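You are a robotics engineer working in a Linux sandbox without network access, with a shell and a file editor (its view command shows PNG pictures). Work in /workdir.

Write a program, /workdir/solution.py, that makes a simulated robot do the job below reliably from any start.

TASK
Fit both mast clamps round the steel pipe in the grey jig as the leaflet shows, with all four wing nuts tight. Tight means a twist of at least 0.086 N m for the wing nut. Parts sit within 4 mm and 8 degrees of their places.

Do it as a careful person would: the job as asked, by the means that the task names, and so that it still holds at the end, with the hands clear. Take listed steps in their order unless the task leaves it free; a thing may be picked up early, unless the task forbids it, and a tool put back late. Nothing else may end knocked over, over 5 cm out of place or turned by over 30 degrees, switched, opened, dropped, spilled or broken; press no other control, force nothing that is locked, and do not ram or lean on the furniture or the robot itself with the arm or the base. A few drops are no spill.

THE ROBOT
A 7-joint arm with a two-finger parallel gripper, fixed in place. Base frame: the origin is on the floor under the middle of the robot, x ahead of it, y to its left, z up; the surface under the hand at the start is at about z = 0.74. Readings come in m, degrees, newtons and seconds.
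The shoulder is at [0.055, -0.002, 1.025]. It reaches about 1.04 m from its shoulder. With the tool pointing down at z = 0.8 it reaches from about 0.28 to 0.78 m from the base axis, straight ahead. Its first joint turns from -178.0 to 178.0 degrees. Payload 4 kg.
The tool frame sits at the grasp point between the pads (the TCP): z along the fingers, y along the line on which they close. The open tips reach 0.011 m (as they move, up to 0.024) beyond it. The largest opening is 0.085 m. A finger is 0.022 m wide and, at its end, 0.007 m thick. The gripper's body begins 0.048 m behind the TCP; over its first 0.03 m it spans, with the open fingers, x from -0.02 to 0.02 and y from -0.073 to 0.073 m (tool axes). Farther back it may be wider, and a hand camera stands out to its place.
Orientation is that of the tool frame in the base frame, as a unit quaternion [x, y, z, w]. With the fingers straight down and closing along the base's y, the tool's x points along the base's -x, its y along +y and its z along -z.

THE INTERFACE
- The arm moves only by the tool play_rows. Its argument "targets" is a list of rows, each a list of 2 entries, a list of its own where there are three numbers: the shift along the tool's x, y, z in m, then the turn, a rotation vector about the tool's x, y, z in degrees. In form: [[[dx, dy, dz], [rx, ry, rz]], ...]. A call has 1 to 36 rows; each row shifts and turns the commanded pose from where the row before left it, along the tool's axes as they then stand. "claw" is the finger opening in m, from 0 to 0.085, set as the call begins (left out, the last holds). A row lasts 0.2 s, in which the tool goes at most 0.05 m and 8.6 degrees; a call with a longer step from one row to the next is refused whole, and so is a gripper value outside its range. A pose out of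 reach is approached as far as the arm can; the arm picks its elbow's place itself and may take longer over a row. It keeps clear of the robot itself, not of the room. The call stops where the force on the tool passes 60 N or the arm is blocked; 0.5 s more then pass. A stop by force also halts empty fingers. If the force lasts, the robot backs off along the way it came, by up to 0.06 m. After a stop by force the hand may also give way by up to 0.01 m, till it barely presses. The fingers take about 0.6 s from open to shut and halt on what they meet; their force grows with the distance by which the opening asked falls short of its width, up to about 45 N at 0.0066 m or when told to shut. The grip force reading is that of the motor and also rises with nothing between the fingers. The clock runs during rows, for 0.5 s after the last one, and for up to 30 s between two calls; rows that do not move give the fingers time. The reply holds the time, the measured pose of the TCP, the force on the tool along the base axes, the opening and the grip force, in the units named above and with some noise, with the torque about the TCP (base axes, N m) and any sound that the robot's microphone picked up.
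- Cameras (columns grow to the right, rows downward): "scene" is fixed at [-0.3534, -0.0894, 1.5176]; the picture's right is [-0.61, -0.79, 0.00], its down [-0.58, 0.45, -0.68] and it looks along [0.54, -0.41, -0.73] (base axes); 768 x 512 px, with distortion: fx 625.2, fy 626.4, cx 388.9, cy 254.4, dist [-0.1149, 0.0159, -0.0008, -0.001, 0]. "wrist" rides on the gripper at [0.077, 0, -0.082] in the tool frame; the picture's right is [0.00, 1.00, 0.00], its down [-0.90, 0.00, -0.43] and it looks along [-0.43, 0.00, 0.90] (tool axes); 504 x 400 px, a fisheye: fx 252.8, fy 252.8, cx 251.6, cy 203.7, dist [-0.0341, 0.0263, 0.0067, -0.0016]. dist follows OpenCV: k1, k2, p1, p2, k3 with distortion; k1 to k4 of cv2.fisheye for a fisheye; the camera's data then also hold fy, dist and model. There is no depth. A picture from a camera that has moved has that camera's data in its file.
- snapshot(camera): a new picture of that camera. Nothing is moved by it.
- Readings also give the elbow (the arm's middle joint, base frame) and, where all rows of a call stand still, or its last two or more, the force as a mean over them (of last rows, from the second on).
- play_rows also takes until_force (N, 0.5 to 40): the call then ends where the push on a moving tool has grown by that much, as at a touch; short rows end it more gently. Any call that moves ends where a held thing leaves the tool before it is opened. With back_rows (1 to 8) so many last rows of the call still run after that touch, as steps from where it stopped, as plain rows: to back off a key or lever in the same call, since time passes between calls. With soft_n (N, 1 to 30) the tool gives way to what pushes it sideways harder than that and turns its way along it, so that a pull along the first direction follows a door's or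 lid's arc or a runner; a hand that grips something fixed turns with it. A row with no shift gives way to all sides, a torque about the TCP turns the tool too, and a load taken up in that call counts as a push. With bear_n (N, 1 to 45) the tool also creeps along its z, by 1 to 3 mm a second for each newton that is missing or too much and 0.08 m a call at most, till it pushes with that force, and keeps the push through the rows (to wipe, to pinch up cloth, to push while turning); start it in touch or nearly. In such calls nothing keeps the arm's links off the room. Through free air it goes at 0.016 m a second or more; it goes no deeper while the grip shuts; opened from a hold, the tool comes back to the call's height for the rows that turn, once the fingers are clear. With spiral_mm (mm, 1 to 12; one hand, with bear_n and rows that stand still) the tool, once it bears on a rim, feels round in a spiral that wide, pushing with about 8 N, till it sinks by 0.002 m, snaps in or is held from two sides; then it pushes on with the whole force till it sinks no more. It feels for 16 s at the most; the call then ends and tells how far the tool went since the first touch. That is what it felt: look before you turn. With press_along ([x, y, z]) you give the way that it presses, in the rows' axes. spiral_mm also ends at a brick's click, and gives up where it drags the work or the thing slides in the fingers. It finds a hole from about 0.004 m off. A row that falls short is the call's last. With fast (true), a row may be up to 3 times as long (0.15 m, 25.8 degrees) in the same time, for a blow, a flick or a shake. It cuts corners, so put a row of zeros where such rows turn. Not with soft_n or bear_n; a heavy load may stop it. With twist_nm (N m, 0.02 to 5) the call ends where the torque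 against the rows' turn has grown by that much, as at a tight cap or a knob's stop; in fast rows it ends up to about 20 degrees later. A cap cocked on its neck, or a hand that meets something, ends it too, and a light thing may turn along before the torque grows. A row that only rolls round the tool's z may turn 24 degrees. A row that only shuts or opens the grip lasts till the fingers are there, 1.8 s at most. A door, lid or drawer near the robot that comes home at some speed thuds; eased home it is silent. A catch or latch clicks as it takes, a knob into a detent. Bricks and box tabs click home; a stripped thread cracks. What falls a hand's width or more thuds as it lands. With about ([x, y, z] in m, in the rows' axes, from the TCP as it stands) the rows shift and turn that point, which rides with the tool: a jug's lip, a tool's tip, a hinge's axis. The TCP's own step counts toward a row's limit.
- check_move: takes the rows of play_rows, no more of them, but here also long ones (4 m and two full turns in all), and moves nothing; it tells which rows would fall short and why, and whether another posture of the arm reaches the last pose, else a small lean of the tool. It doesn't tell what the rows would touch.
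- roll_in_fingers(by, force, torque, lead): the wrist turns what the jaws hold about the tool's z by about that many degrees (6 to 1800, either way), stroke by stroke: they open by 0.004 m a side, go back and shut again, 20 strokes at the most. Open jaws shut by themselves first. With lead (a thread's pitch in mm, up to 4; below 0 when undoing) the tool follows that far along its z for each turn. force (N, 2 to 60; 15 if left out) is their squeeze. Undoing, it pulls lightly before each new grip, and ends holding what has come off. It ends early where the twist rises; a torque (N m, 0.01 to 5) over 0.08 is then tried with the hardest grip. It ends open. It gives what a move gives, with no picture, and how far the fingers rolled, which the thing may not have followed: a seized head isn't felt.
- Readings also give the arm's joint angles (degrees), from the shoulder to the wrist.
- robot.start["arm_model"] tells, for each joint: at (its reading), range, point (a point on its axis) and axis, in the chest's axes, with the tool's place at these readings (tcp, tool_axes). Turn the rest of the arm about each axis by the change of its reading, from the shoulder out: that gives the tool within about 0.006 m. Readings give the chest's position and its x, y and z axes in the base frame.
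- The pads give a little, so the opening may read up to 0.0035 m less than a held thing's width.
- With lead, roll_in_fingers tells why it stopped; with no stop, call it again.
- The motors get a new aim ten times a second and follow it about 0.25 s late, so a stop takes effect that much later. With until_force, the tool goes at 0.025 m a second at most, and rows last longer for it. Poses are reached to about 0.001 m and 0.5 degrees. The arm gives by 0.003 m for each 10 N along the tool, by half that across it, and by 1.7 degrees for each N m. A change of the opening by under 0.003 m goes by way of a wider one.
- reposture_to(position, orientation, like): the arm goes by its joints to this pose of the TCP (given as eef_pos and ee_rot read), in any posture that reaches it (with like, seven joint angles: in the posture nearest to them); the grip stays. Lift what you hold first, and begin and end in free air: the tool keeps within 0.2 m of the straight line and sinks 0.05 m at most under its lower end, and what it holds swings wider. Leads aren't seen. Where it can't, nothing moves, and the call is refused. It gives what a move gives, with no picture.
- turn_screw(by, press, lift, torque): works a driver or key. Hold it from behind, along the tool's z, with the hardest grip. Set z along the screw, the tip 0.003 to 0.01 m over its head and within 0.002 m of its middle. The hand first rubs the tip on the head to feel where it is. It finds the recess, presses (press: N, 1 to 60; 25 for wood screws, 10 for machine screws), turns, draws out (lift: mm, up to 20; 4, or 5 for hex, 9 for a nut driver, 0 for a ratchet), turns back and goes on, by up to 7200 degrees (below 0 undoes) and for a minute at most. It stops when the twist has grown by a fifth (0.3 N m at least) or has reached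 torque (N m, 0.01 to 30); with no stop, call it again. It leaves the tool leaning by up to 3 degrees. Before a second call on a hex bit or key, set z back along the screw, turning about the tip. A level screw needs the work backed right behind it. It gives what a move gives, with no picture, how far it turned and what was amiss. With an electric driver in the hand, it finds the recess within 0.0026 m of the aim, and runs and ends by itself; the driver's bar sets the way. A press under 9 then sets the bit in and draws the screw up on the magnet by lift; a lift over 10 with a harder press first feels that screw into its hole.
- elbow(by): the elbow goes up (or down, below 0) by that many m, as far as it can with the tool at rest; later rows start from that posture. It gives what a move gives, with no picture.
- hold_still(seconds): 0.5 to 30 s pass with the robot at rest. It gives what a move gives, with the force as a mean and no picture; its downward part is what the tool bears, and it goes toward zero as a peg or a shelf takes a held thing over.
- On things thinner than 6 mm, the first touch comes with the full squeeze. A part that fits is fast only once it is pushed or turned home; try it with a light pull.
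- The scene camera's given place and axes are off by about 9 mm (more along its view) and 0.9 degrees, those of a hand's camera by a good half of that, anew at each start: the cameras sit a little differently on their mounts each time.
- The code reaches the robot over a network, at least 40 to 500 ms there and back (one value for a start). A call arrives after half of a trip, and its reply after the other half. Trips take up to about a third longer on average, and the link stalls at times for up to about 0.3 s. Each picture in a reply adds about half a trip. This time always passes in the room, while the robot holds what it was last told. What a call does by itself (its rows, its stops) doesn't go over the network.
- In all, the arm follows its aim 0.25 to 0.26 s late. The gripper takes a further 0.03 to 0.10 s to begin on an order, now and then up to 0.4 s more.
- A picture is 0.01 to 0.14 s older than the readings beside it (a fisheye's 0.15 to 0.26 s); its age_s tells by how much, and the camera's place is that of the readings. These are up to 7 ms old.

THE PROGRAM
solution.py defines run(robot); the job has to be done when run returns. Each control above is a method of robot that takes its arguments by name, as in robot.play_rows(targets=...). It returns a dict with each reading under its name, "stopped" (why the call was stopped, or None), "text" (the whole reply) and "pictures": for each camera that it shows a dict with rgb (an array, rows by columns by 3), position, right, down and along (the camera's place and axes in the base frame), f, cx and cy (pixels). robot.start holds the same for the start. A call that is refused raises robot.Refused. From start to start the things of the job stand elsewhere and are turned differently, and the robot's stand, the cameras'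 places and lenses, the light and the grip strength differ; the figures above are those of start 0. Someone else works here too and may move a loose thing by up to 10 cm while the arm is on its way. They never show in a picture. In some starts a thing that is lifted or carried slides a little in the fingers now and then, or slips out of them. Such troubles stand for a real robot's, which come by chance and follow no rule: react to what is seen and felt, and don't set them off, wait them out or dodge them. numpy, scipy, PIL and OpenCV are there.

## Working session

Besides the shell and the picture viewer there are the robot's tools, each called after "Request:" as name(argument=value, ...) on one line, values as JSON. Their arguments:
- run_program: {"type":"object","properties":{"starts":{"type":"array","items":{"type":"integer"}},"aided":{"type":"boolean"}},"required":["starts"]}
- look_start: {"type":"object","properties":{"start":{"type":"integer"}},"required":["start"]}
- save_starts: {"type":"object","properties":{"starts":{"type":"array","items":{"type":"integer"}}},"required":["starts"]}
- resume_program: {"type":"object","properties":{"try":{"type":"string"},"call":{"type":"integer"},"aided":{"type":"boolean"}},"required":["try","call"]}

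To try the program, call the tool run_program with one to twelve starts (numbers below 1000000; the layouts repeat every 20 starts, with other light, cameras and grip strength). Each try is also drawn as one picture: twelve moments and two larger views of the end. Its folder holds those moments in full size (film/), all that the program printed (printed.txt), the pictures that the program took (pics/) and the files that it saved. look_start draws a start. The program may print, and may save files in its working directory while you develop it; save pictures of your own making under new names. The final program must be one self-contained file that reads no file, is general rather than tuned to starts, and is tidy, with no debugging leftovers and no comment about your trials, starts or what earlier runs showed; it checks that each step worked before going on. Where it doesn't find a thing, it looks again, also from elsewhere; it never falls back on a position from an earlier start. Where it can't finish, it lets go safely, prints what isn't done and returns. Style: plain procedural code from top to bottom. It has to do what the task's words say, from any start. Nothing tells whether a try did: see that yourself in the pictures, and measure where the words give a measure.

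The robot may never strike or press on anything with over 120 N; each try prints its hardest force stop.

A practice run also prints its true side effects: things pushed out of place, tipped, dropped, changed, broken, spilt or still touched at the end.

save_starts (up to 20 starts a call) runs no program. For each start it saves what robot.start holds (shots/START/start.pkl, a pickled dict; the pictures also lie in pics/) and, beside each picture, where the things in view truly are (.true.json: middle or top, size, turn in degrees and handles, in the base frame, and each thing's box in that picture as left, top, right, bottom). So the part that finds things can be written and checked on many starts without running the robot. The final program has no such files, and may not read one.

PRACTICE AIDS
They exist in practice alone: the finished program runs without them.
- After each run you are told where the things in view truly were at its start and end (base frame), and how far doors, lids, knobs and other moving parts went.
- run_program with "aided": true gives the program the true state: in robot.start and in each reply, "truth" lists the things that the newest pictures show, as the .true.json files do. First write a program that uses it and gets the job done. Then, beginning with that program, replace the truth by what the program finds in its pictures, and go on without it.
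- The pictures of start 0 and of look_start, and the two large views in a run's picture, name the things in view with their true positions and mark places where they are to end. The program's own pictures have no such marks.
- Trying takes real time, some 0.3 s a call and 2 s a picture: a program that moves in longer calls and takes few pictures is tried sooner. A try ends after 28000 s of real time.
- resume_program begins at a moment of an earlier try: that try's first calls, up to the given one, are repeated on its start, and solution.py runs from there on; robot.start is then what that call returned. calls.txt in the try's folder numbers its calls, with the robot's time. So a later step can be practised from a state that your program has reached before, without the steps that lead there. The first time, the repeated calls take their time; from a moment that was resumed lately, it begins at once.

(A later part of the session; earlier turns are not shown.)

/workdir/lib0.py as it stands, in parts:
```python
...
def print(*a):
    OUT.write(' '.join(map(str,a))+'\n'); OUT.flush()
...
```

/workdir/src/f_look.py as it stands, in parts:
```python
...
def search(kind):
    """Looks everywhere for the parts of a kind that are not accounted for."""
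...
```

```bash
cd /workdir && cat src/e_plan.py
```

```text
# ---------------------------------------------------------------- room for the hand

CORNERS = np.array(list(product((0, 1), repeat=3)))
BOX_MARGIN = np.array([0.0012] * 2 + [0.002] * 6 + [0.004] * 2 + [0.005] * 3 + [0.015])


def others(item):
    return [other for other in S.things if other is not item]


def surroundings(without=None):
    """Points on everything in the way, with a fourth column: the berth that each is given."""
    bodies = [np.insert(body(item), 3, 0.007 if item.kind == "leaflet" else 0, axis=1) for item in others(without)]
    return np.vstack(bodies + [np.zeros((0, 4))])


def gaps(boxes, p, R, points, within):
    """For each box that rides with the tool, the distances to the points within reach of it, less their berth."""
    local = (R.T @ (points[:, :3] - p).T).astype(np.float32)
    low, high = boxes[:, 0, :, None] - within, boxes[:, 1, :, None] + within
    near = np.flatnonzero(((local > low.min(0)) & (local < high.max(0))).all(0))
    box, point = np.nonzero(((local[:, near] > low) & (local[:, near] < high)).all(1))
    at = local[:, near[point]].T
    outside = np.maximum(np.maximum(boxes[box, 0] - at, at - boxes[box, 1]), 0)
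    return box, np.linalg.norm(outside, axis=1) - points[near[point], 3]


def room(p, R, opening, points, load=None, enough=0.03):
    """How much more room than it needs the hand has at a pose, with a load given by its box."""
    boxes, margin = hand_boxes(opening), BOX_MARGIN
    if load is not None:
        boxes, margin = np.concatenate([boxes, [load]]), np.append(margin, 0.003)
    corners = p + (boxes[:, :1] + CORNERS * (boxes[:, 1:] - boxes[:, :1])) @ R.T
    above = corners[..., 2] - ground(corners.reshape(-1, 3)).reshape(-1, 8)
    above = np.minimum(above, inside(S.space, corners) + 0.02).min(1) - margin + 0.0007
    if above.min() < 0:
        return above.min()
    box, gap = gaps(boxes, p, R, points, enough + 0.012)
    return min((gap - margin[box]).min(initial=enough), above[2:].min(), above[:2].min() + 0.004)


def in_cloth(p, R, opening):
    """How many points of cloth the hand is in."""
    return len(gaps(hand_boxes(opening), p, R, S.cloth, 0.004)[0])


def load_box():
    if S.held is None:
        return None
    points = S.held.in_hand.p + SOLID[S.held.kind] @ S.held.in_hand.R.T
    return np.array([points.min(0), points.max(0)])


def routes(p, R):
    """Ways to a pose, the lowest and straightest first, each as a way up, a way across and a way down."""
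    for height, inward in product((0.09, 0.12, 0.15, 0.19, 0.24, 0.3), (False, True)):
        ends = [(drawn_in(np.r_[at[:2], max(at[2], S.table + height)], axes), axes) for at, axes in ((S.p, S.R), (p, R))]
        stops = ends
        if inward:
            between = S.shoulder + 0.5 * heading(azimuth(S.p) + wrap(azimuth(p) - azimuth(S.p)) / 2)
            between[2] = max(end[0][2] for end in ends)
            twist = np.clip((twist_at(S.p, S.R) + twist_at(p, R)) / 2, -150, 150)
            stops = [ends[0], (between, with_twist(between, pointing_down(0), twist)), ends[1]]
        rise = line(S.p, S.R, *ends[0]) if np.linalg.norm(ends[0][0] - S.p) > 1e-6 else []
        descent = line(*ends[1], p, R) if np.linalg.norm(ends[1][0] - p) > 1e-6 else []
        yield rise, [pose for a, b in zip(stops, stops[1:]) for pose in arc(*a, *b)], descent


def clearance(poses, opening):
    points, load = np.vstack([surroundings(S.held), S.cloth]), load_box()
    return min(room(*pose, opening, points, load) for pose in poses)


def go_over(p, R, claw):
    """Goes to a pose, up and over whatever is in the way."""
    opening = max(S.reply["opening"], claw or 0)
    wanted = min(0.02, clearance([(S.p, S.R), (p, R)], opening)) - 0.001
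    best = (-np.inf, None)
    for rise, across, descent in routes(p, R):
        merit = clearance(across + descent[:-1], opening)
        merit -= 0.003 * sum(not (reachable(*pose) and posture(*pose)[5] > 12) for pose in across[2:-2])
        if merit > best[0] + 0.001:
            best = (merit, rise + across + descent)
        if merit >= max(wanted, 0.012) or merit >= wanted and min(at[2] for at, _ in across) > S.table + 0.14:
            break
    log("travel", len(best[1]), round(best[0], 4), round(wanted, 4), "top", round(max(q[2] for q, _ in best[1]), 3))
    must(follow(best[1] + [(p, R)], **({} if claw is None else {"claw": claw})))


def perch(joints):
    """An upright posture with a well bent wrist and one halfway to these joints. That way has room all along,
    and keeps low and over the table as far as it can."""
    p, _ = forward(joints)
    twist = np.clip(wrap(joints[6] + joints[4] * np.cos(np.radians(joints[5]))), -120, 120)
    options = []
    for height, reach in product((0.15, 0.22, 0.29), (0.58, 0.51, 0.44)):
        at = np.r_[(S.shoulder + reach * heading(azimuth(p)))[:2], S.table + height]
        upright = posture(at, with_twist(at, pointing_down(0), twist))
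        for share in (0.5, 0.65, 0.8, 1.0):
            via = np.r_[upright[:4] + (1 - share) * (joints - upright)[:4], upright[4:] + share * (joints - upright)[4:]]
            way = [forward(between) for between in np.vstack([np.linspace(upright, via, 8), np.linspace(via, joints, 8)])]
            fall = max(at[2] - S.table + 2 * max(0, 0.06 - inside(S.top, at)) for at, _ in way)
            options.append((min(0.018, clearance(way, S.reply["opening"])) - 0.025 * fall, upright, via))
    log("perch", np.round([o[0] for o in options], 3))
    return max(options, key=lambda option: option[0])[1:]


def travel(p, R, claw=None):
    """Goes to a pose. Where the wrist has to pass through straight, it does so by the joints, in free air."""
    raise_elbow()
    if not well_bent(joints_now()):
        if S.p[2] < S.table + 0.09:
            move(drawn_in(S.p + 0.04 * UP, S.R), step=0.02)
        for joints in perch(joints_now())[::-1]:
            reposture(joints)
    if well_bent(posture(p, R)):
        return go_over(p, R, claw)
    above = posture(drawn_in(np.r_[p[:2], max(p[2], S.table + 0.085)], R), R)
    upright, via = perch(above)
    go_over(*forward(upright), claw)
    reposture(via)
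    reposture(above)
    must(follow(line(S.p, S.R, p, R) + [(p, R)]))


# ---------------------------------------------------------------- grips

def grip(yaw, pitch, at, depth, width, spare, cost, final=False, lie=np.eye(3)):
    """A way to hold a part, as the tool's pose in the part's axes. With the part lying as lie turns it, the
    tool's x heads to yaw, the hand leans back by pitch, and the fingers reach depth below the point at."""
    R = pointing_down(yaw) @ spin(pitch * Y)
    side = np.sign(pitch)
    ahead = side * min(0.011, depth / np.tan(np.radians(2 * abs(pitch)) + 1e-6))
    p = at - ahead * heading(yaw) - depth * UP - R @ [-0.011 * side, 0, finger_tip(width)]
    return SimpleNamespace(p=lie.T @ p, R=lie.T @ R, width=width, opening=min(0.085, width + spare),
                           shut=max(0, width - 0.01), cost=cost + abs(pitch) / 30, final=final)


def all_grips():
    grips = {kind: [] for kind in ("bolt", "pipe", "saddle", "nut")}
    for lie in RESTS["bolt"]:
        for pitch, cost in ((50, 0), (55, 0.3), (60, 0.6), (45, 0.5)):
            for inset, depth, extra in ((0.002, 0.0112, -1.5), (0.003, 0.008, 0), (0.008, 0.003, 4)):
                grips["bolt"].append(grip(180, pitch, -inset * X, depth, 0.065, 0.015, cost + extra, True, lie))
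        for yaw, pitch, depth in product((0, 180), (0, 10, -10, 20, -20, 35), (0.006, 0.003)):
            grips["bolt"].append(grip(yaw, pitch, -0.0385 * X, depth, 0.065, 0.015, 2 * (depth < 0.005), False, lie))
    for yaw, pitch, rolled in product((0, 180), (0, 12, -12, 25, -25, 38), range(-45, 46, 15)):
        grips["pipe"].append(grip(yaw, pitch, 0 * X, 0.0135, 0.048, 0.024, abs(rolled) / 60, True, spin(rolled * X)))
    for yaw, pitch in product((0, 180), (0, 12, -12, 24, -24, 36, -36, 48)):
        if abs(pitch) < 30:
            grips["saddle"].append(grip(yaw, pitch, 0 * X, 0.007 if pitch == 0 else 0.0085, 0.028, 0.017, 0, True))
        for along in (0, 0.018, -0.018):
            grips["saddle"].append(grip(yaw, pitch, along * X, 0.012, 0.028, 0.014, 1 + 30 * abs(along)))
        grips["saddle"].append(grip(yaw + 90, pitch, 0 * X, 0.012, 0.082, 0.003, 4))
        for askew in (0, 12, -12, 24, -24):
            for spare in (0.016, 0.007):
                grips["nut"].append(grip(yaw + askew, pitch, 0.007 * UP, 0.005, 0.0155, spare,
                                         abs(askew) / 20 + (spare < 0.01), pitch == 0))
        for end, depth in product((1, -1), (0.007, 0.004, 0.002)):
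            grips["nut"].append(grip(yaw, pitch, np.array([end * (0.0195 if pitch == 0 else 0.016), 0, 0.0165]),
                                     depth, 0.003, 0.009, 3 - 200 * depth))
        grips["nut"].append(grip(yaw + 90, pitch, 0.015 * UP, 0.007, 0.038, 0.012, 3.5))
    for yaw, pitch, lie in product((0, 180), (0, 20, -20, 36, -36, 45, -45, 54, -54), RESTS["saddle"][1:4]):
        low, high = (extreme(SOLID["saddle"] @ lie.T, axis=0) for extreme in (np.min, np.max))
        at = np.array([np.copysign(0.025, pitch * heading(yaw)[0]), (low[1] + high[1]) / 2, high[2]])
        grips["saddle"].append(grip(yaw, pitch, at, 0.014, high[1] - low[1], 0.016, 1, False, lie))
        grips["saddle"].append(grip(yaw + 90, pitch, at * [0, 1, 1], 0.014, 0.082, 0.003, 4, False, lie))
    return grips


GRIPS = all_grips()


def tool_pose(item, hold):
    return item.p + item.R @ hold.p, item.R @ hold.R


def effort(item, hold, points):
    """What it costs to have the hand round a part this way; infinite where it cannot be done."""
    p, R = tool_pose(item, hold)
    if R[2, 2] > -0.45 or not reachable(p, R):
        return np.inf
    spare = 0.004
    for back, opening in ((0, hold.opening), (0, hold.width), (0.025, hold.opening)):
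        spare = room(p - back * R[:, 2], R, opening, points, enough=spare)
        if spare <= 0:
            return np.inf
    *_, elbow, _, bend, twist = posture(p, R)
    return (400 * (0.004 - spare) + min(8, 0.3 * in_cloth(p, R, hold.opening)) + (1 + R[2, 2])
            + max(0, 30 - elbow) / 20 + max(0, abs(twist) - 100) / 80 + max(0, bend - 100, 20 - abs(bend)) / 20)


def free_spots(item, count=2):
    """Places on the bare table, within easy reach, with nothing near."""
    spots = S.bare
    points = np.vstack([surroundings(item), S.cloth])
    clear = np.minimum(KDTree(points[:, :2]).query(spots[:, :2])[0], spots[:, 3])
    reach = np.linalg.norm((spots[:, :3] - S.shoulder)[:, :2], axis=1)
    aside = np.linalg.norm(spots[:, :3] - S.jig.p, axis=1) + np.linalg.norm(spots[:, :3] - item.p, axis=1)
    merit = np.minimum(clear, 0.09) - 0.2 * abs(reach - 0.55) - 0.03 * aside
    merit[clear < 0.05] = -1
    found = []
    while len(found) < count and merit.max() > -1:
        found.append(spots[merit.argmax(), :3])
        merit[np.linalg.norm(spots[:, :3] - found[-1], axis=1) < 0.08] = -1
    return found


def resting(kind, spot, lie):
    """The poses in which a part lies this way round a spot on the table."""
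    poses = []
    for yaw in range(0, 360, 45):
        pose = thing(kind, spot - (SOLID[kind] @ lie.T)[:, 2].min() * UP, spin((azimuth(spot) + yaw) * UP) @ lie)
        pose.p[:2] += (spot - middle(pose))[:2]
        poses.append(pose)
    return poses


def stages(item):
    """Poses in which a part may be put down to be taken anew."""
    poses = []
    rails = [tray for tray in S.things if tray.kind == "pipe tray" and item.kind == "bolt"]
    for tray, side, yaw, flip in product(rails, (1, -1), (90, 78, 102), (0, 180)):
        R = tray.R @ spin(yaw * UP) @ spin(90 * Y) @ spin(flip * UP)
        pose = thing("bolt", tray.p + tray.R @ [side * 0.05, 0.0475, RAIL_TOP + ROD] + 0.0385 * R[:, 2], R)
        if all(KDTree(body(other)).query(body(pose))[0].min() > 0.004 for other in others(item) if other is not tray):
            poses.append(pose)
    lies = RESTS.get(item.kind, [np.eye(3)])
    for spot, lie in product(free_spots(item), lies[:1] if item.R[2, 2] > 0.7 else lies):
        poses += resting(item.kind, spot, lie)
    return poses


def makeshift(item):
    """A grip that just pinches a part as it lies, and a place with more room to take it to; or None."""
    flat, points = laid_flat(item), surroundings(item)
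    shape = SOLID[item.kind] @ flat.R.T
    centre = shape.mean(0)
    depth = min(0.008, middle(flat)[2] - ground(middle(flat)[None])[0] - 0.0008)
    options = []
    for yaw, pitch, along in product(range(0, 360, 15), (0, 15, -15, 30, -30, 45, -45), (0, 0.006, -0.006)):
        across = (shape - centre) @ heading(yaw - 90)
        if np.ptp(across) < 0.08:
            at = centre + (across.max() + across.min()) / 2 * heading(yaw - 90) + along * heading(yaw)
            hold = grip(yaw, pitch, at, depth, np.ptp(across), 0.008, 60 * np.ptp(across) + 300 * abs(along), lie=flat.R)
            hold.shut = 0
            failed = sum(np.linalg.norm(hold.R - snag.R) < 0.6 for snag in item.snags)
            options.append((hold.cost + 3 * failed + effort(flat, hold, points), hold))
    cost, hold = min(options, key=lambda option: option[0])
    poses = [pose for spot in free_spots(item, 1) for pose in resting(item.kind, spot, flat.R)]
    log("makeshift", round(cost, 1))
    if cost == np.inf or not poses:
        return None
    return hold, min(poses, key=lambda pose: effort(pose, hold, points)), False


def best_chain(item, goals):
    """The first grip of the cheapest chain of grips that ends at a goal, and where it takes the part; or None."""
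    grips, points = GRIPS[item.kind], surroundings(item)

    def efforts(poses):
        return np.array([[effort(pose, hold, points) for hold in grips] for pose in poses]).reshape(-1, len(grips))

    own = np.array([hold.cost + 3 * sum(hold is snag for snag in item.snags) for hold in grips])
    here = own + efforts([laid_flat(item)])[0]
    there = np.where([hold.final for hold in grips], efforts(goals) if goals else [[0]], np.inf)
    poses, onward = list(goals) or [None], there
    if (here + there).min() > 4 and here.min() < np.inf:
        poses += stages(item)
        staged = efforts(poses[len(there):])
        for _ in range(3):
            finish = (own + staged + onward.min(0)).min(1, keepdims=True)
            onward = np.vstack([there, 3 + staged + finish])
    pose, best = np.unravel_index((here + onward).argmin(), onward.shape)
    log("cost", round((here + onward).min(), 1))
    if here[best] + onward[pose, best] == np.inf:
        return None
    return grips[best], poses[pose], pose < len(there)


def toppled(item):
    return item.kind == "nut" and item.R[2, 2] < 0.7


def choose(item, goals):
    """The next grip on a part, where to take it with that, and whether that is one of the goals."""
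    choice = makeshift(item) if len(item.snags) % 3 == 2 or toppled(item) else None
    return choice or best_chain(item, goals) or makeshift(item) or (None, None, False)


def fitted(*place):
    """The part that sits in a place of the assembly, or None."""
    return next((item for item in S.things if item.place == place), None)


def goals_for(kind, station):
    """All the poses in which a part sits right in the jig; the station, 1 or -1, names the clamp."""
    jig = S.jig
    if kind == "pipe":
        return [thing(kind, jig.p + PIPE_AXIS * UP, jig.R @ spin(yaw * UP) @ spin(rolled * X))
                for yaw, rolled in product((0, 180), range(-45, 46, 15))]
    height, yaws = {"bolt": (BOLT_TIPS, (0, 180)), "saddle": (SADDLE_TOP, (90, -90))}[kind]
    p = jig.p + jig.R @ [station * POST_X, 0, height]
    if kind == "saddle":
        p[:2] = fitted("bolt", station).p[:2]
    return [thing(kind, p, jig.R @ spin(yaw * UP)) for yaw in yaws]
```

```bash
cd /workdir && cat src/f_look.py src/g_hand.py
```

```text
# ---------------------------------------------------------------- looking round

CAMERA = np.array([0.077, 0.0, -0.082])
COUNTS = {"pipe": 1, "saddle": 2, "bolt": 2, "nut": 4}


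def of_kind(kind):
    return [item for item in S.things if item.kind == kind]


def lookalikes(kind, without=None):
    """The known things that could be mistaken for one of this kind."""
    return [item for item in others(without) if item.kind == "leaflet" or LOOKS[item.kind][0] == LOOKS[kind][0]]


def overview(offsets, reach=0.47):
    """Pictures from high up, at these headings from the middle of the work place."""
    views = []
    for offset in sorted(offsets, reverse=wrap(azimuth(S.p) - S.middle) > 0):
        a = S.middle + offset
        p = S.shoulder + reach * heading(a)
        p[2] = S.table + 0.28
        travel(p, pointing_down(a, 35 if reach > 0.45 else 15, a + 180), claw=0.085)
        views.append(look())
    return views


def viewpoint(target, distance, twist, lean, toward):
    """The pose from which the camera has a place in full view, or None if the hand cannot be there."""
    a = azimuth(target)
    R = pointing_down(a + twist, lean, a + toward)
    p = target - R @ (CAMERA + distance * unit(np.array([-0.15, 0, 1])))
    p[2] = max(p[2], S.table + 0.075)
    near = drawn_in(p, R)
    if np.linalg.norm(near - p) < 0.06 and reachable(near, R) and well_bent(posture(near, R)):
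        if clearance([(near, R)], 0.085) > 0.012:
            return near, R
    return None


def look_at(target, distance=0.17, avoid=None):
    """A picture of a place from as steeply above as can be. With avoid, from elsewhere than that view."""
    options = []
    for twist, lean, further in product(range(-120, 121, 30), (0, 10, 20, 30, 40), (0, 0.04, 0.09)):
        options.append((abs(twist - twist_at(S.p, S.R)) / 100 + lean / 15 + 40 * further, distance + further, twist, lean, 180))
        options += [(cost + 0.3, *same, toward) for cost, *same, _ in options[-1:] for toward in (110, -110, 0) if lean]
    for _, *option in sorted(options):
        pose = viewpoint(target, *option)
        if pose is None:
            continue
        sight = unit(target - pose[0] - pose[1] @ CAMERA)
        if avoid is None or sight @ unit(target - eye(avoid)) < np.cos(np.radians(19)):
            travel(*pose, claw=None if S.held else 0.085)
            return look()
    raise Setback("no place to look from")


def look_twice(target, distance=0.17):
    first = look_at(target, distance)
    return [first, look_at(target, distance, first)]


def calibrate():
    """Finds the jig exactly, and with it how the camera really sits on the hand."""
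    views = []
    for twist, lean, toward, distance in ((-150, 0, 0, 0.2), (-60, 25, -60, 0.21), (-60, 25, 180, 0.18), (30, 0, 0, 0.16),
                                          (30, 30, 90, 0.22), (120, 25, 120, 0.18), (150, 0, 0, 0.24), (150, 25, -90, 0.22)):
        for share, further in product((1, 0.6, 0.3), (0, 0.05)):
            pose = viewpoint(S.jig.p + PLATE_TOP * UP, distance + further, twist * share, lean, toward)
            if pose is not None:
                travel(*pose)
                views.append(look())
                break
    fit_edges(views, S.jig, loose(0.01, 0.01, 3), (16, 10, 6, 4, 3, 2, 1.5, 1.5), mount=np.array([0.005] * 3 + [0.01] * 3))
    log("calibrated", len(views), S.mount, S.jig.p, S.jig.score)
    if len(views) < 4 or S.jig.score < 0.6:
        raise Setback("the jig does not show clearly")
    S.calibrated, S.table = True, S.jig.p[2]
    return views


def survey():
    """Finds the jig, the parts and what stands round them."""
    S.things, S.cloth, views = [], np.zeros((0, 4)), []
    for offsets in ((-40, -13, 13, 40), (-66, -27, 0, 27, 66)):
        views += overview(offsets)
        learn_wood(views)
        leaflet = find(views, "leaflet")
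        jig = find(views, "jig", besides=leaflet)
        if leaflet and jig:
            break
    if not jig:
        raise Setback("the jig was not found")
    S.jig, S.things = jig[0], leaflet + jig
    map_table(views)
    views = [mask_hand(view) for view in views + calibrate()]
    map_table(views)
    leaflet = find(views, "leaflet") or leaflet
    S.things = leaflet + jig + find(views, "tray", 2)
    for kind, count in COUNTS.items():
        S.things += find(views, kind, count, besides=lookalikes(kind))
    S.things = [item for item in S.things if item.kind != "tray"] + find_trays(views, of_kind("bolt"))
    log("survey", [(t.kind, t.p.round(3).tolist(), round(t.score, 2)) for t in S.things])


def on_saddle(views, saddle, without_nut=None):
    """The stray nut that stands on a fitted saddle, in a list; an empty one if there is none."""
    views = [without(view, [nut for nut in of_kind("nut") if nut is not without_nut]) for view in views]
    trials = [sharpen(views, thing("nut", saddle.p + saddle.R @ [x, y, 0], saddle.R))
              for x, y in product(np.arange(-0.036, 0.037, 0.012), (-0.007, 0.007))]
    best = max(trials, key=lambda t: t.score)
    log("on saddle", round(best.score, 2))
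    return [best] if best.score > 0.52 else []


def search(kind):
    """Looks everywhere for the parts of a kind that are not accounted for."""
    S.sought.add(kind)
    known = len(S.things)
    for saddle in of_kind("saddle") if kind == "nut" else []:
        if len(of_kind(kind)) < COUNTS[kind]:
            S.things += on_saddle(look_twice(saddle.p, 0.15), saddle)
    for offsets, reach in (((-40, -13, 13, 40), 0.47), ((-60, -30, 0, 30, 60), 0.4), ((-50, -25, 0, 25, 50), 0.56)):
        missing = COUNTS[kind] - len(of_kind(kind))
        if missing:
            found = find(overview(offsets, reach), kind, missing, besides=lookalikes(kind), fallen=True)
            log("search", kind, [(t.p.round(3), round(t.merit, 2)) for t in found])
            S.things += found
    for item in S.things[known:]:
        item.rank = -1


def find_again(views, item):
    """What these views show of a loose part, at its last known place or round about; in a list."""
    centre = middle(item)
    if item.kind == "nut" and centre[2] > S.table + SADDLE_TOP:
        return on_saddle(views, min(of_kind("saddle"), key=lambda saddle: np.linalg.norm(saddle.p - centre)), item)
    for half in (0.06, 0.17):
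        found = find(views, item.kind, 1, centre, half, lookalikes(item.kind, item), True, [item])
        if found and found[0].merit > 0.45:
            break
    return found


def locate(item):
    """Finds a loose part anew from close by. Returns the views that show it."""
    for _ in range(3):
        centre = middle(item)
        views = look_twice(centre, 0.2 if item.kind == "pipe" else 0.16)
        found = find_again(views, item)
        if not found:
            break
        item.p, item.R, item.score = found[0].p, found[0].R, found[0].score
        scores = [agreement([view], item)[0] for view in views]
        log("located", item.kind, item.p, item.R[2].round(2), round(getattr(found[0], 'merit', 0), 2), np.round(scores, 2), versus(item))
        if np.linalg.norm(middle(item) - centre) < 0.03 and min(scores) > 0.4:
            return views
    S.things = others(item)
    S.sought.discard(item.kind)
    raise Setback(f"the {item.kind} is not where it was")


def jig_shows(views, jig):
    """Whether both the long and the short edges of the jig's plate are there, as far as they can be seen."""
    scores = []
    for edges in (EDGES["jig"][np.abs(EDGES["jig"][:, axis]) > 0.5] for axis in (3, 4)):
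        match, seen = np.hstack([edge_match(view, *outline(view, jig, edges)[1:], 1.0) for view in views])
        scores.append((match.sum() + 3) / (seen.sum() + 6))
    return min(scores) > 0.33


def follow_jig(views, gain=0.0):
    """Brings the pose of the jig, and of all that is in it, up to date, if its edges then match better by gain.
    Tells whether it is still about where it was."""
    parts = [item for item in S.things if item.place]
    views = [without(view, parts) for view in views]
    jig = fit_edges(views, copy_of(S.jig), loose(0.003, 0, 1.5), (6, 4, 3, 2, 1.5))
    if not jig_shows(views, jig):
        log("jig lost")
        views, gain = look_twice(S.jig.p, 0.24), 0.0
        jig = next(iter(find(views, "jig", 1, S.jig.p, 0.25, of_kind("leaflet"), hints=[S.jig])), None)
        if jig is None:
            raise Setback("the jig does not show clearly")
        if jig.R[:, 0] @ S.jig.R[:, 0] < 0:
            jig.R = jig.R @ spin(180 * UP)
    turn, origin = jig.R @ S.jig.R.T, S.jig.p
    log("jig", ((jig.p - origin) * 1e3).round(1), turn_between(S.jig.R, jig.R)[2].round(2), round(jig.score, 2), round(agreement(views, S.jig)[0], 2))
    if agreement(views, jig)[0] > agreement(views, S.jig)[0] + gain:
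        for item in parts + [S.jig]:
            item.p, item.R = jig.p + turn @ (item.p - origin), turn @ item.R
    return np.linalg.norm(S.jig.p - origin) < 0.01


def inspect(item, distance):
    """Two views of a part in the jig, by which the jig is also found anew."""
    for _ in range(3):
        views = look_twice(item.p, distance)
        if follow_jig(views):
            return views
    raise Setback("the jig does not stay in its place")


def leg_edges(length, tips=(LEG_Y * Y, -LEG_Y * Y)):
    """The ends of a U-bolt's legs."""
    return np.vstack([np.vstack([rod_sides(tip, tip - length * UP, ROD, 0.0015), circle(tip, 0.0036, 20)]) for tip in tips])


def measure_legs(views, bolt, length):
    """Finds a U-bolt that stands in the jig by as much of its legs as shows."""
    edges = leg_edges(length)
    across, along = S.jig.R[:, 1], S.jig.R[:, 0]
    shifts = np.array([a * across + b * along for a in np.arange(-0.003, 0.0031, 0.0005) for b in (-0.0005, 0, 0.0005)])
    bolt.p = bolt.p + shifts[agreement(views, bolt, shifts, edges=edges).argmax()]
    none = np.zeros(3)
    freedom = np.array([np.r_[0.0015 * across, none], np.r_[0.0005 * along, none], np.r_[0.0005 * UP, none],
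                        np.r_[none, 1.5 * along], np.r_[none, 0.4 * UP]])
    fit_edges(views, bolt, freedom, (2, 1.5, 1.5), edges)
    log("legs", ((bolt.p - S.jig.p) @ S.jig.R * 1e3).round(1), (bolt.R[:, 2] @ S.jig.R).round(3), round(bolt.score, 2), versus(bolt))


# ---------------------------------------------------------------- taking and putting

def nudge(shift, step=0.04, **options):
    """Goes by a shift from the commanded pose."""
    return move(S.p + shift, step=step, **options)


def feel(shift, force, step=0.004):
    """Goes slowly by a shift, till something pushes back. Tells whether it did."""
    start, axes = S.p, S.R
    stopped = nudge(shift, step, until_force=force)
    must(stopped, "as much as was asked")
    if stopped:
        S.p, S.R = start + unit(shift) * ((S.p - start) @ unit(shift)), axes
    return bool(stopped)


def carried(item):
    """The pose of a held part, as the hand stands now."""
    p, R = measured()
    return thing(item.kind, p + R @ item.in_hand.p, R @ item.in_hand.R)


def hand_for(item, goal):
    """The pose of the tool that brings a held part to a goal."""
    R = goal.R @ item.in_hand.R.T
    return goal.p - R @ item.in_hand.p, R


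def gripped(hold):
    """Whether the fingers stand as wide as they should in this grip."""
    least = hold.width - 0.0035 if hold.shut else 0.0012
    return least < S.reply["opening"] < hold.width + 0.0035


def slid(item, view):
    """Where a view shows a held part to be. It is likeliest to have slid down or turned between the pads."""
    before = carried(item)
    x, y, z = view.tool.T
    pads = view.tcp + (finger_tip(view.opening) - 0.005) * z
    down = unit(y[2] * y - UP)
    aside = np.cross(y, down)
    pairs = np.array(list(product(np.arange(-0.002, 0.0101, 0.001), np.arange(-0.008, 0.0081, 0.001))))
    shifts, odds = pairs @ [down, aside], np.abs(pairs) @ [4, 12]
    trials = []
    for pitch in range(-30, 31, 3):
        trial = thing(item.kind, pads + spin(pitch * y) @ (before.p - pads), spin(pitch * y) @ before.R)
        scores = agreement([view], trial, shifts, 2.0) - odds - 0.003 * abs(pitch)
        trial.p, trial.score = trial.p + shifts[scores.argmax()], scores.max()
        trials.append(trial)
    none = np.zeros(3)
    freedom = np.array([np.r_[0.0007 * down, none], np.r_[0.0003 * aside, none], np.r_[0.0002 * y, none],
                        np.r_[np.radians(1) * np.cross(y, before.p - pads), y]])
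    trials = [max(trials, key=lambda t: t.score), before]
    return max((fit_edges([view], trial, freedom, (3, 2, 1.5)) for trial in trials), key=lambda t: t.score)


def check_hold(item):
    """Makes sure that a part is still in the hand, and notes how it has slid there. Returns a view past it."""
    view = look()
    if not gripped(item.hold):
        raise Setback(f"the {item.kind} has slipped out of the hand")
    if item.hold.shut:
        whole = mask_hand(SimpleNamespace(**vars(view)))
        best, before = slid(item, whole), carried(item)
        before.score = agreement([whole], before)[0]
        log("hold", item.kind, view.opening, round(before.score, 2), round(best.score, 2), ((best.p - before.p) @ view.tool * 1e3).round(1),
            (turn_between(before.R, best.R) @ before.R.T @ view.tool).round(1), versus(before))
        if best.score < 0.25:
            raise Setback(f"the {item.kind} is not in the hand as it should be")
        if best.score > before.score + (0.18 if item.kind == "nut" else 0.13):
            item.in_hand = thing(item.kind, (best.p - view.tcp) @ view.tool, view.tool.T @ best.R)
    return view


def grasp(item, hold, views):
    """Shuts the fingers on a part that these views show."""
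    if hold is None:
        raise Setback(f"there is no way to grip the {item.kind}")
    p, R = tool_pose(laid_flat(item), hold)
    travel(drawn_in(p - 0.045 * R[:, 2], R), R, claw=max(hold.opening, 0.05))
    view, score = look(), item.score
    fit_edges(views + [view], item, loose(0.002, 0.001, 3, 1))
    log("before grip", item.kind, round(item.score, 2), round(agreement([view], item)[0], 2), versus(item))
    if agreement([view], item)[0] < 0.55 * score:
        raise Setback(f"the {item.kind} has moved")
    flat = laid_flat(item)
    p, R = tool_pose(flat, hold)
    gap = p[2] + finger_tip(hold.width) * R[2, 2] - 0.011 * abs(R[2, 0]) - ground(item.p[None])[0]
    if 0 < gap < 0.0015:  # a thin part that lies flat is only caught by fingers that brush what it lies on
        p = p - (gap + 0.0003) * UP
    item.snags.append(hold)
    must(rest(2, claw=hold.opening))
    settle(p - 0.022 * R[:, 2], R, 0.0012)
    if feel(0.021 * R[:, 2], 4):
        raise Setback(f"the fingers met something beside the {item.kind}")
    settle(p, R, 0.001)
    must(rest(3, claw=hold.shut))
    if not gripped(hold):
        raise Setback(f"the fingers missed the {item.kind}")
    item.snags, item.rank = item.snags[:-1] if hold.shut else [], -1
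    item.hold, item.in_hand, S.held = hold, thing(item.kind, (flat.p - p) @ R, R.T @ flat.R), item


def release(item):
    """Opens the fingers and draws the hand back."""
    at = carried(item)
    item.p, item.R, S.held = at.p, at.R, None
    must(rest(3, claw=item.hold.opening))
    must(nudge(-0.03 * S.R[:, 2], 0.012), "fell short")


def lower(p, R, height, force):
    """Lowers the tool to a pose from a height, till something touches. Returns how far above the pose that is."""
    settle(p + height * UP, R)
    feel(-(height + 0.003) * UP, force)
    log("lowered", round((measured()[0][2] - p[2]) * 1e3, 1), S.reply["ft_force"])
    return measured()[0][2] - p[2]


def put_down(item, pose, slack):
    """Sets a held part down on the table or a tray, where it may touch by slack too early."""
    p, R = tool_pose(pose, item.hold)
    travel(drawn_in(p + 0.04 * UP, R), R)
    if lower(p, R, 0.03, 3) > slack:
        raise Setback(f"something is in the way of the {item.kind}")
    release(item)


def draw_over(nut, start, way, length, yaws, leans):
    """Presses the shut finger tips on the top of a nut and draws them along. Tells whether there was room for that."""
    points = surroundings(nut)
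    for lean, yaw in product(leans, yaws):
        R = pointing_down(bearing(way) + yaw, lean, bearing(way))
        p = start - finger_tip(0) * R[:, 2]
        end = p + (length + 0.004) * way - (start[2] - body(nut)[:, 2].min() - 0.004 - lean / 7000) * UP
        if all(reachable(at, R) and room(at, R, 0, points) > 0 for at in (p - 0.02 * R[:, 2], p, end)):
            break
    else:
        return False
    travel(p - 0.02 * R[:, 2], R, claw=0)
    settle(p, R, 0.0006)
    shifts = np.r_[np.zeros(4), np.arange(0.0009, length, 0.0009)]
    stopped = follow([(S.p + shift * way, S.R) for shift in shifts], bear_n=4, press_along=(-S.R[2]).tolist())
    S.p, nut.p = np.r_[S.p[:2], measured()[0][2]], nut.p + 0.6 * length * way
    must(stopped, "fell short")
    must(nudge(0.004 * way + 0.001 * UP, 0.002))
    must(nudge(-0.03 * R[:, 2], 0.01))
    log("rolled", lean, length)
    return True


def roll_over(nut):
    """Rolls a toppled nut onto its foot. Tells whether there was room for that."""
    flat = laid_flat(nut)
    foot, way = -flat.R[:, 2], unit(np.cross(flat.R[:, 0], UP))
    way = way if way @ foot >= 0 else -way
    rim = flat.p + 0.008 * ((foot @ way) * UP - foot[2] * way)
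    length = 0.026 if foot[2] > 0.3 else 0.015
    return flat is not nut and draw_over(nut, rim + 0.006 * way, way, length, (0, 180), [0])


def rake_out(nut):
    """Draws a nut that lies too near the assembly to be gripped away from it. Tells whether there was room for that."""
    side = S.jig.R[:, 1] * np.sign((nut.p - S.jig.p) @ S.jig.R[:, 1])
    top = np.r_[middle(nut)[:2], body(nut)[:, 2].max()]
    ways = [spin(yaw * UP) @ side for yaw in (0, 30, -30, 60, -60, 90, -90)]
    return any(draw_over(nut, top - 0.004 * way, way, 0.028, (90, -90), (0, 12, 24, 36, 45)) for way in ways)


def back_off():
    """Gets the hand out into free air after a setback, with nothing in it that it has not lifted."""
    item = S.held
    if item and S.reply["opening"] < item.hold.shut + 0.0012:
        item.p, item.place, S.held = np.r_[carried(item).p[:2], item.p[2]], None, None
    elif item and item.place:
        S.held = None
    if not S.held:
        rest(3, claw=min(0.085, S.reply["opening"] + 0.012))
        nudge(-0.025 * S.R[:, 2], 0.012)
    move(drawn_in(S.p + 0.03 * UP, S.R), step=0.015)
    S.p, S.R = measured()
```

```bash
cd /workdir && cat src/h_job.py
```

```text
# ---------------------------------------------------------------- U-bolts, pipe and saddles

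# For each kind: the height over its place at which it is clear of the assembly, the height from which it is
# felt down, the push that means a touch, and how far short of its place it may stop.
INSERTS = {"bolt": (0.08, 0.05, 6, 0.003), "pipe": (0.09, 0.07, 8, 0.005), "saddle": (0.05, 0.016, 6, 0.003)}
# Where to try, in the jig's axes, when a part does not go in.
OFFSETS = 0.0013 * np.array([0 * X, Y, -Y, X, -X])


def fetch(kind, station):
    """Lifts a loose part in a grip that it can be fitted with, putting it down and taking it anew if need be.
    Returns it, the number of the goal that suits the grip, and a view past it."""
    for _ in range(8):
        if kind not in S.sought or all(item.place for item in of_kind(kind)):
            search(kind)
        loose_parts = [item for item in of_kind(kind) if not item.place]
        if not loose_parts:
            raise Setback(f"a {kind} was not found")
        item = min(loose_parts, key=lambda item: item.rank + radius(item.p))
        item.rank += 0.3
        views = locate(item)
        if toppled(item) and roll_over(item):
            continue
        goals = [] if kind == "nut" else goals_for(kind, station)
        hold, pose, final = choose(item, goals)
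        if hold is None and kind == "nut" and rake_out(item):
            continue
        log("chosen", kind, hold and round(hold.width, 4), hold and hold.shut > 0, final, hold and posture(*tool_pose(item, hold)).round())
        grasp(item, hold, views)
        must(move(drawn_in(S.p + 0.035 * UP, S.R), step=0.015))
        view = check_hold(item)
        if final:
            return item, next((index for index, goal in enumerate(goals) if goal is pose), None), view
        put_down(item, pose, 0.008 if hold.shut else 0.02)
    raise Setback(f"there is no good grip on the {kind}")


def watch_jig(item, p, R, view):
    """Carries a part to near a pose, where the jig shows past it as far as can be, and finds the jig anew."""
    options = []
    for shift in [0 * X] + [0.06 * heading(a) for a in range(0, 360, 45)]:
        at = drawn_in(p + shift, R)
        moved = SimpleNamespace(lens=view.lens, tcp=at, axes=R @ view.tool.T @ view.axes)
        shown = pick_pixels(view.free, outline(moved, S.jig, EDGES["jig"])[1], cv2.INTER_NEAREST).mean()
        free = reachable(at, R) and clearance([(at, R)], S.reply["opening"]) > 0.01
        options.append((min(shown, 0.7) - 3 * np.linalg.norm(shift) + free, at))
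    travel(max(options, key=lambda option: option[0])[1], R)
    follow_jig([check_hold(item)], 0.05)


def insert(kind, station):
    """Fetches a part and lowers it into its place in the jig."""
    clear, start, force, slack = INSERTS[kind]
    item, variant, view = fetch(kind, station)
    p, R = hand_for(item, goals_for(kind, station)[variant])
    watch_jig(item, p + clear * UP, R, view)
    goal = goals_for(kind, station)[variant]
    p, R = hand_for(item, goal)
    travel(drawn_in(p + clear * UP, R), R)
    if kind != "pipe":
        check_hold(item)
    p, R = hand_for(item, goal)
    if not reachable(p, R) or room(p, R, item.hold.width, surroundings(item)) < -0.002:
        raise Setback(f"the {kind} has turned too far in the hand")
    for offset, yaw in [(0 * X, yaw) for yaw in (0, 3, -3)] + [(offset, 0) for offset in OFFSETS[1:]]:
        p, R = hand_for(item, thing(kind, goal.p + S.jig.R @ offset, spin(yaw * UP) @ goal.R))
        if lower(p, R, start, force) < slack:
            item.place = (kind, station)
            release(item)
            return item
        must(move(np.r_[S.p[:2], p[2] + start], step=0.01))
    raise Setback(f"the {kind} does not go into its place")


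def require(item, well):
    """Counts a part as loose again unless it sits well."""
    if not well:
        item.place, item.rank = None, -2
        raise Setback(f"the {item.kind} does not sit right")


def fit_bolt(station):
    bolt = fitted("bolt", station) or insert("bolt", station)
    goal = min(goals_for("bolt", station), key=lambda goal: np.linalg.norm(goal.R - bolt.R))
    bolt.p, bolt.R = goal.p, goal.R
    measure_legs(inspect(bolt, 0.15), bolt, 0.02)
    require(bolt, bolt.score > 0.33)


def pipe_offset(pipe):
    """How far the pipe lies off the jig's middle, in the jig's axes, and the views that show it."""
    views = inspect(pipe, 0.2)
    seen = sharpen(views, pipe)
    pipe.p, pipe.R, pipe.score = seen.p, seen.R, seen.score
    offset = (pipe.p - S.jig.p - PIPE_AXIS * UP) @ S.jig.R
    log("pipe", (offset * 1e3).round(1), round(pipe.score, 2), versus(pipe))
    return offset, views


def fit_pipe():
    """Lays the pipe into the U-bolts, and shifts it till it is in the middle."""
    pipe = fitted("pipe", 0) or insert("pipe", 0)
    for tolerance in (0.0016, 0.002, 0.0025, 0.003):
        offset, views = pipe_offset(pipe)
        require(pipe, pipe.score > 0.35 and np.linalg.norm(offset[1:]) < 0.004 and abs(offset[0]) < 0.03)
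        if abs(offset[0]) < tolerance:
            return
        hold = choose(pipe, [pipe])[0]
        grasp(pipe, hold, views)
        p, R = measured()
        must(nudge(0.005 * UP))
        lower(p - offset[0] * S.jig.R[:, 0], R, 0.005, 8)
        release(pipe)
    raise Setback("the pipe does not stay in the middle")


def check_saddle(station, distance):
    """Makes sure that a saddle sits on its U-bolt, and finds the tips of the legs in its holes."""
    saddle, bolt = fitted("saddle", station), fitted("bolt", station)
    views = inspect(bolt, distance)
    fit_edges(views, saddle, loose(0.002, 0.002, 2, 3))
    offset = saddle.p - goals_for("saddle", station)[0].p
    log("saddle", (offset @ S.jig.R * 1e3).round(1), (saddle.R[:, 2] @ S.jig.R).round(3), round(saddle.score, 2), versus(saddle))
    return views, saddle.score > 0.45 and np.linalg.norm(offset) < 0.004 and saddle.R[2, 2] > np.cos(np.radians(7))


def fit_saddle(station):
    if not fitted("saddle", station):
        bolt = fitted("bolt", station)
        measure_legs(inspect(bolt, 0.14), bolt, 0.02)
        insert("saddle", station)
    require(fitted("saddle", station), check_saddle(station, 0.15)[1])


# ---------------------------------------------------------------- wing nuts

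PITCH, NUT_START = 0.00125, SADDLE_TOP + 0.0064
# The fingers turn a nut by its wings, as a fork this wide and with this much slack, and go back wide open.
FORK, SLACK, WIDE = 0.019, 36, 0.048
SNUG, TIGHT = 0.06, 0.17


def upright_at(tip, twist):
    """Tool axes for working on a leg: straight down, or leaning as little as the reach allows."""
    for lean in range(12):
        R = with_twist(tip, pointing_down(0, lean, azimuth(tip) + 180), twist)
        if reachable(tip + 0.035 * UP, R):
            break
    return with_twist(tip + 0.02 * UP, R, twist)


def leg_tip(station, side):
    bolt = fitted("bolt", station)
    return bolt.p + side * LEG_Y * np.sign(bolt.R[:, 1] @ S.jig.R[:, 1]) * bolt.R[:, 1]


def takes_thread(nut, tip, R):
    """Presses a held nut lightly on a leg's tip and turns it. Tells whether it then holds against a pull."""
    foot = nut.in_hand.p
    settle(tip + 0.005 * UP - R @ foot, R)
    free = mean_force()
    feel(-0.011 * UP, 3, 0.001)
    log("touch", ((carried(nut).p - tip) @ S.jig.R * 1e3).round(1), S.reply["ft_force"])
    must(nudge(-0.0008 * UP))
    roll(290, 0.001, foot, twist_nm=0.15)
    if not gripped(nut.hold):
        raise Setback("the wing nut has slipped out of the hand")
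    log("turned", S.reply["stopped"], ((carried(nut).p - tip) @ S.jig.R * 1e3).round(1), S.reply["ft_force"], S.reply["torque"])
    down = np.r_[S.p[:2], measured()[0][2]]
    must(move(down + 0.0028 * UP))
    pull = (free - mean_force())[2]
    log("pull", round(pull, 1), ((carried(nut).p - tip) @ S.jig.R * 1e3).round(1))
    if pull > 1.5:
        must(move(down))
        return True
    must(nudge(0.004 * UP))
    must(roll(twist_at(S.p, S.R) - twist_at(S.p, R), 0, foot))
    return False


def start_nut(station, side):
    """Fetches a wing nut and starts it on a leg. The open hand stays round it."""
    measure_legs(check_saddle(station, 0.13)[0], fitted("bolt", station), 0.008)
    nut = fetch("nut", station)[0]
    for _ in range(3):
        tip = leg_tip(station, side)
        R = upright_at(tip, 150)
        travel(drawn_in(tip + 0.03 * UP - R @ nut.in_hand.p, R), R)
        follow_jig([check_hold(nut)], 0.08)
        if np.linalg.norm(carried(nut).p - leg_tip(station, side) - 0.03 * UP) < 0.012:
            break
    if nut.in_hand.R[2, 2] > -np.cos(np.radians(12)):
        raise Setback("the wing nut has turned too far in the hand")
    source = nut.p, nut.R
    nut.place = ("nut", station, side)
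    nut.p = np.r_[leg_tip(station, side)[:2], S.table + NUT_START]
    for offset in OFFSETS:
        if takes_thread(nut, leg_tip(station, side) + S.jig.R @ offset, R):
            at, S.held = carried(nut), None
            nut.p, nut.R = np.r_[at.p[:2], nut.p[2]], spin(bearing(at.R[:, 0]) * UP)
            must(rest(3, claw=WIDE))
            return nut
    nut.p, nut.R, nut.place = *source, None
    raise Setback("the wing nut does not take the thread")


def fork_pose(nut):
    """The pose in which the fingers, loosely round a nut, just meet its wings; from there it can be turned furthest."""
    R = upright_at(nut.p, 0)
    behind = wrap(bearing(nut.R[:, 0]) - SLACK - bearing(R[:, 0]) - 45, 180) + 45
    R = R @ spin(-behind * UP)
    return nut.p + 0.007 * UP - finger_tip(FORK) * R[:, 2], R


def reach_nut(nut):
    """Brings the open hand round a nut that is on its leg."""
    for _ in range(3):
        p, R = fork_pose(nut)
        travel(p - 0.04 * R[:, 2], R, claw=WIDE)
        follow_jig([look()], 0.08)
        p, R = fork_pose(nut)
        if np.linalg.norm(p - 0.04 * R[:, 2] - S.p) < 0.01:
            break
    settle(p - 0.018 * R[:, 2], R)
    if feel(0.018 * R[:, 2], 4):
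        raise Setback("the fingers met something beside the wing nut")


def stroke(nut, torque, step):
    """Turns a nut by its wings, by half a turn at most. Tells whether the twist rose by this torque."""
    p, R = fork_pose(nut)
    must(roll(twist_at(S.p, S.R) - twist_at(p, R), claw=WIDE, before=2))
    settle(p, R, 0.001)
    degrees = min(180, twist_at(p, R) + 150)
    stopped = roll(degrees, degrees / 360 * PITCH, claw=FORK, before=3, twist_nm=torque, step=step)
    tight = "the torque grew" in (stopped or "")
    if not tight:
        must(stopped, "left the tool")
    turned = (bearing(R[:, 0]) - bearing(measured()[1][:, 0]) + 30) % 360 - 30
    nut.R = spin(-turned * UP) @ nut.R
    nut.p = np.r_[nut.p[:2], max(nut.p[2] - turned / 360 * PITCH, S.table + SADDLE_TOP - 0.002)]
    log("stroke", round(turned), bool(stopped), S.reply["torque"], S.reply["ft_force"], S.reply["opening"], round((nut.p[2] - S.table) * 1e3, 1))
    return tight


def leave_nut():
    must(roll(-12), "left the tool")
    must(rest(2, claw=WIDE))
    must(nudge(-0.03 * S.R[:, 2], 0.015))


def gap_under(nut):
    """How far a nut is from the saddle, going by the turns that it has made."""
    return nut.p[2] - S.table - SADDLE_TOP


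def fit_nut(station, side):
    """Runs a nut down: the first of a clamp nearly to the saddle, the second till both are snug."""
    nut = fitted("nut", station, side)
    if nut:
        reach_nut(nut)
    else:
        nut = start_nut(station, side)
    paired = fitted("nut", station, -side)
    for _ in range(20):
        if gap_under(nut) < (-0.0015 if paired else 0.0006) or stroke(nut, SNUG, 22.5) and gap_under(nut) < 0.002:
            return leave_nut()
    raise Setback("the wing nut does not run down")


def tighten_nut(station, side):
    if not fitted("nut", station, side):
        fit_nut(station, side)
    nut = fitted("nut", station, side)
    reach_nut(nut)
    tight = any(stroke(nut, TIGHT, 8) for _ in range(12))
    leave_nut()
    require(nut, tight)


# ---------------------------------------------------------------- the job

def check_assembly():
    if not all(check_saddle(station, 0.17)[1] for station in (1, -1)):
        raise Setback("a saddle does not show in its place")
    if np.linalg.norm(pipe_offset(fitted("pipe", 0))[0]) > 0.004:
        raise Setback("the pipe is off the middle")


def withdraw():
    overview([np.clip(wrap(azimuth(S.p) - S.middle), -20, 20)])


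def attempt(step, *arguments):
    """Does a step. After a setback it puts back what it holds, and tries again."""
    for _ in range(TRIES):
        try:
            log("##", step.__name__, arguments)
            if S.held:
                put_down(S.held, S.held, np.inf)
            step(*arguments)
            return True
        except (Setback, S.robot.Refused) as setback:
            print("Setback:", setback)
            log("SETBACK", setback)
            back_off()
    return False


def let_go():
    """Lowers what is still in the hand till it touches, and leaves it there."""
    if S.held:
        nudge((S.table - S.p[2]) * UP, 0.004, until_force=3)
        S.held = None
        back_off()


def begin(robot):
    S.robot, S.reply, S.held, S.calibrated, S.table = robot, robot.start, None, False, 0.74
    S.things, S.sought, S.cloth = [], set(), np.zeros((0, 4))
    S.top = S.space = -UP[None]
    S.p, S.R = measured()
    learn_arm(robot.start)
    view = make_view(robot.start["pictures"]["wrist"], robot.start)
    S.mount = np.r_[view.axes.T @ view.tool @ CAMERA, 0, 0, 0]
    scene = robot.start["pictures"]["scene"]
    along = np.array(scene["along"])
    S.middle = azimuth(scene["position"] + along * (S.table - scene["position"][2]) / along[2])


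def run(robot):
    begin(robot)
    legs = list(product((1, -1), repeat=2))
    steps = [("find the jig and the parts", survey)]
    steps += [("set a U-bolt into the jig", fit_bolt, station) for station in (1, -1)]
    steps += [("lay the pipe into the U-bolts", fit_pipe)]
    steps += [("set a saddle on a U-bolt", fit_saddle, station) for station in (1, -1)]
    steps += [("run a wing nut down", fit_nut, *leg) for leg in legs]
    steps += [("tighten a wing nut", tighten_nut, *leg) for leg in legs]
    steps += [("make sure that a wing nut is still tight", tighten_nut, *leg) for leg in legs]
    steps += [("look the assembly over", check_assembly)]
    steps = steps[:STOP]
    while steps and attempt(*steps[0][1:]):
        steps.pop(0)
    if not attempt(withdraw):
        let_go()
    undone = dict.fromkeys(step[0] for step in steps)
    print("Not done: " + "; ".join(undone) if undone else "Both clamps are fitted and tight.")
```

```bash
cd /workdir && grep -h "located" runs/026_*/out.txt runs/032_*/out.txt | python3 -c "
import sys,re,collections,numpy as np
d=collections.defaultdict(list)
for l in sys.stdin:
    m=re.search(r'located (\w+) \[.*?\] \[.*?\] ([\d.]+) \[(.*?)\]',l)
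    if m: d[m[1]].append((float(m[2]),min(map(float,m[3].split()))))
for k,v in d.items():
    v=np.array(v); print(k,len(v),np.percentile(v[:,0],[0,5,10,25,50,75,100]).round(2),np.percentile(v[:,1],[0,5,10,25,50,75,100]).round(2))
"; cat t32.py; cat dbgv.py; ls runs | tail -30; df -h . | tail -1
```

```text
bolt 67 [0.69 0.77 0.79 0.81 0.83 0.84 0.86] [0.83 0.9  0.9  0.91 0.95 0.95 0.96]
pipe 22 [0.46 0.65 0.65 0.69 0.7  0.72 0.79] [0.05 0.72 0.74 0.76 0.81 0.83 0.86]
saddle 66 [0.38 0.5  0.6  0.7  0.81 0.85 0.92] [0.34 0.44 0.78 0.81 0.9  0.94 0.98]
nut 136 [0.   0.34 0.39 0.54 0.65 0.68 0.74] [0.02 0.48 0.54 0.65 0.76 0.79 0.86]
from dbgv import *
import sys,time,dbgv
def op(r,k):
    n=[os.path.basename(d)[:3] for d in sorted(glob.glob(f'/workdir/runs/*_start{k}'))].index(r); return opened(k,n)
C=[('032',62,51,'saddle'),('032',62,53,'saddle'),('032',62,55,'saddle'),('027',70,46,'bolt'),('027',78,53,'saddle'),('032',67,202,'nut'),('030',65,143,'nut'),('030',65,84,'nut'),('032',67,251,'nut'),('032',43,108,'nut'),('032',62,49,'saddle'),('032',43,20,'bolt')]
for r,k,i,kind in C[int(sys.argv[1])::2]:
    L=op(r,k); S.mount=L[i]['mount']; S.things=gett(i); V=[getv(i-1),getv(i)]
    name={'nut': 'wing nut', 'saddle': 'pipe saddle', 'bolt': 'u-bolt'}[kind]
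    it=min(of_kind(kind),key=lambda t:np.linalg.norm(project(V[1],middle(t)[None])-[252,110]))
    t0=time.time(); S.trials=[]; f=tumbled(V,kind,middle(it),lookalikes(kind,it))
    if not S.trials: print(r,k,i,kind,'nothing'); continue
    b=max(S.trials,key=lambda t:t.score)
    c=b.p+b.R@{'nut':.0095*UP,'saddle':-.012*UP,'bolt':-.038*UP}[kind]
    t=min([t for t in L[i]['truth'] if t['name']==name],key=lambda t:np.linalg.norm(c-t['centre']))
    print(r,k,i,kind,np.round(sorted([t.score for t in S.trials])[::-1][:6],2),'err',((c-t['centre'])*1e3).round(1),'tilt %.0f'%np.degrees(np.arccos(b.R[2,2])),t['tilt'],'%.1fs'%(time.time()-t0),flush=True)
from dev import *
import PIL.Image as I
def run_dir(k,n=-1): return sorted(glob.glob(f'/workdir/runs/*_start{k}'))[n]
def opened(k,n=-1):
    d=run_dir(k,n); D=pickle.load(open(d+'/log.pkl','rb')); vars(S).update(D['S']); S.dir=d; S.LOG=D['LOG']; S.files=sorted(glob.glob(d+'/pics/*wrist.png'),key=lambda f:int(os.path.basename(f).split('_')[0])); return D['LOG']
def getv(i):
    l=S.LOG[i]; off=len(S.files)-len(S.LOG); pic=dict(l['pic'],rgb=np.array(I.open(S.files[i+off]).convert('RGB')))
    return mask_hand(make_view(pic,l['r']))
def gett(i):
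    l=S.LOG[i]; T=[thing(k,p,R) for k,p,R,f in l['things']]
    if l['held']:
        k,p,R=l['held']; v=getv(i); T=[thing(k,v.tcp+v.tool@p,v.tool@R)]+T
    return T
_opened=opened
def opened(k,n=-1):
    L=_opened(k,n)
    S.top = ConvexHull(S.bare[:, :2]).equations
    S.space = ConvexHull(np.vstack([S.bare[:, :2], circle(S.shoulder, 0.42, 12)[:, :2]])).equations
    return L
027_start76
027_start77
027_start78
027_start80
027_start81
027_start82
028_start93
028_start96
028_start99
029_start93
029_start96
029_start99
030_start42
030_start58
030_start60
030_start61
030_start65
030_start72
031_start42
031_start93
031_start96
031_start99
032_start43
032_start44
032_start45
032_start62
032_start66
032_start67
032_start79
032_start83
/dev/vda        252G  4.7G   77G   6% /
```

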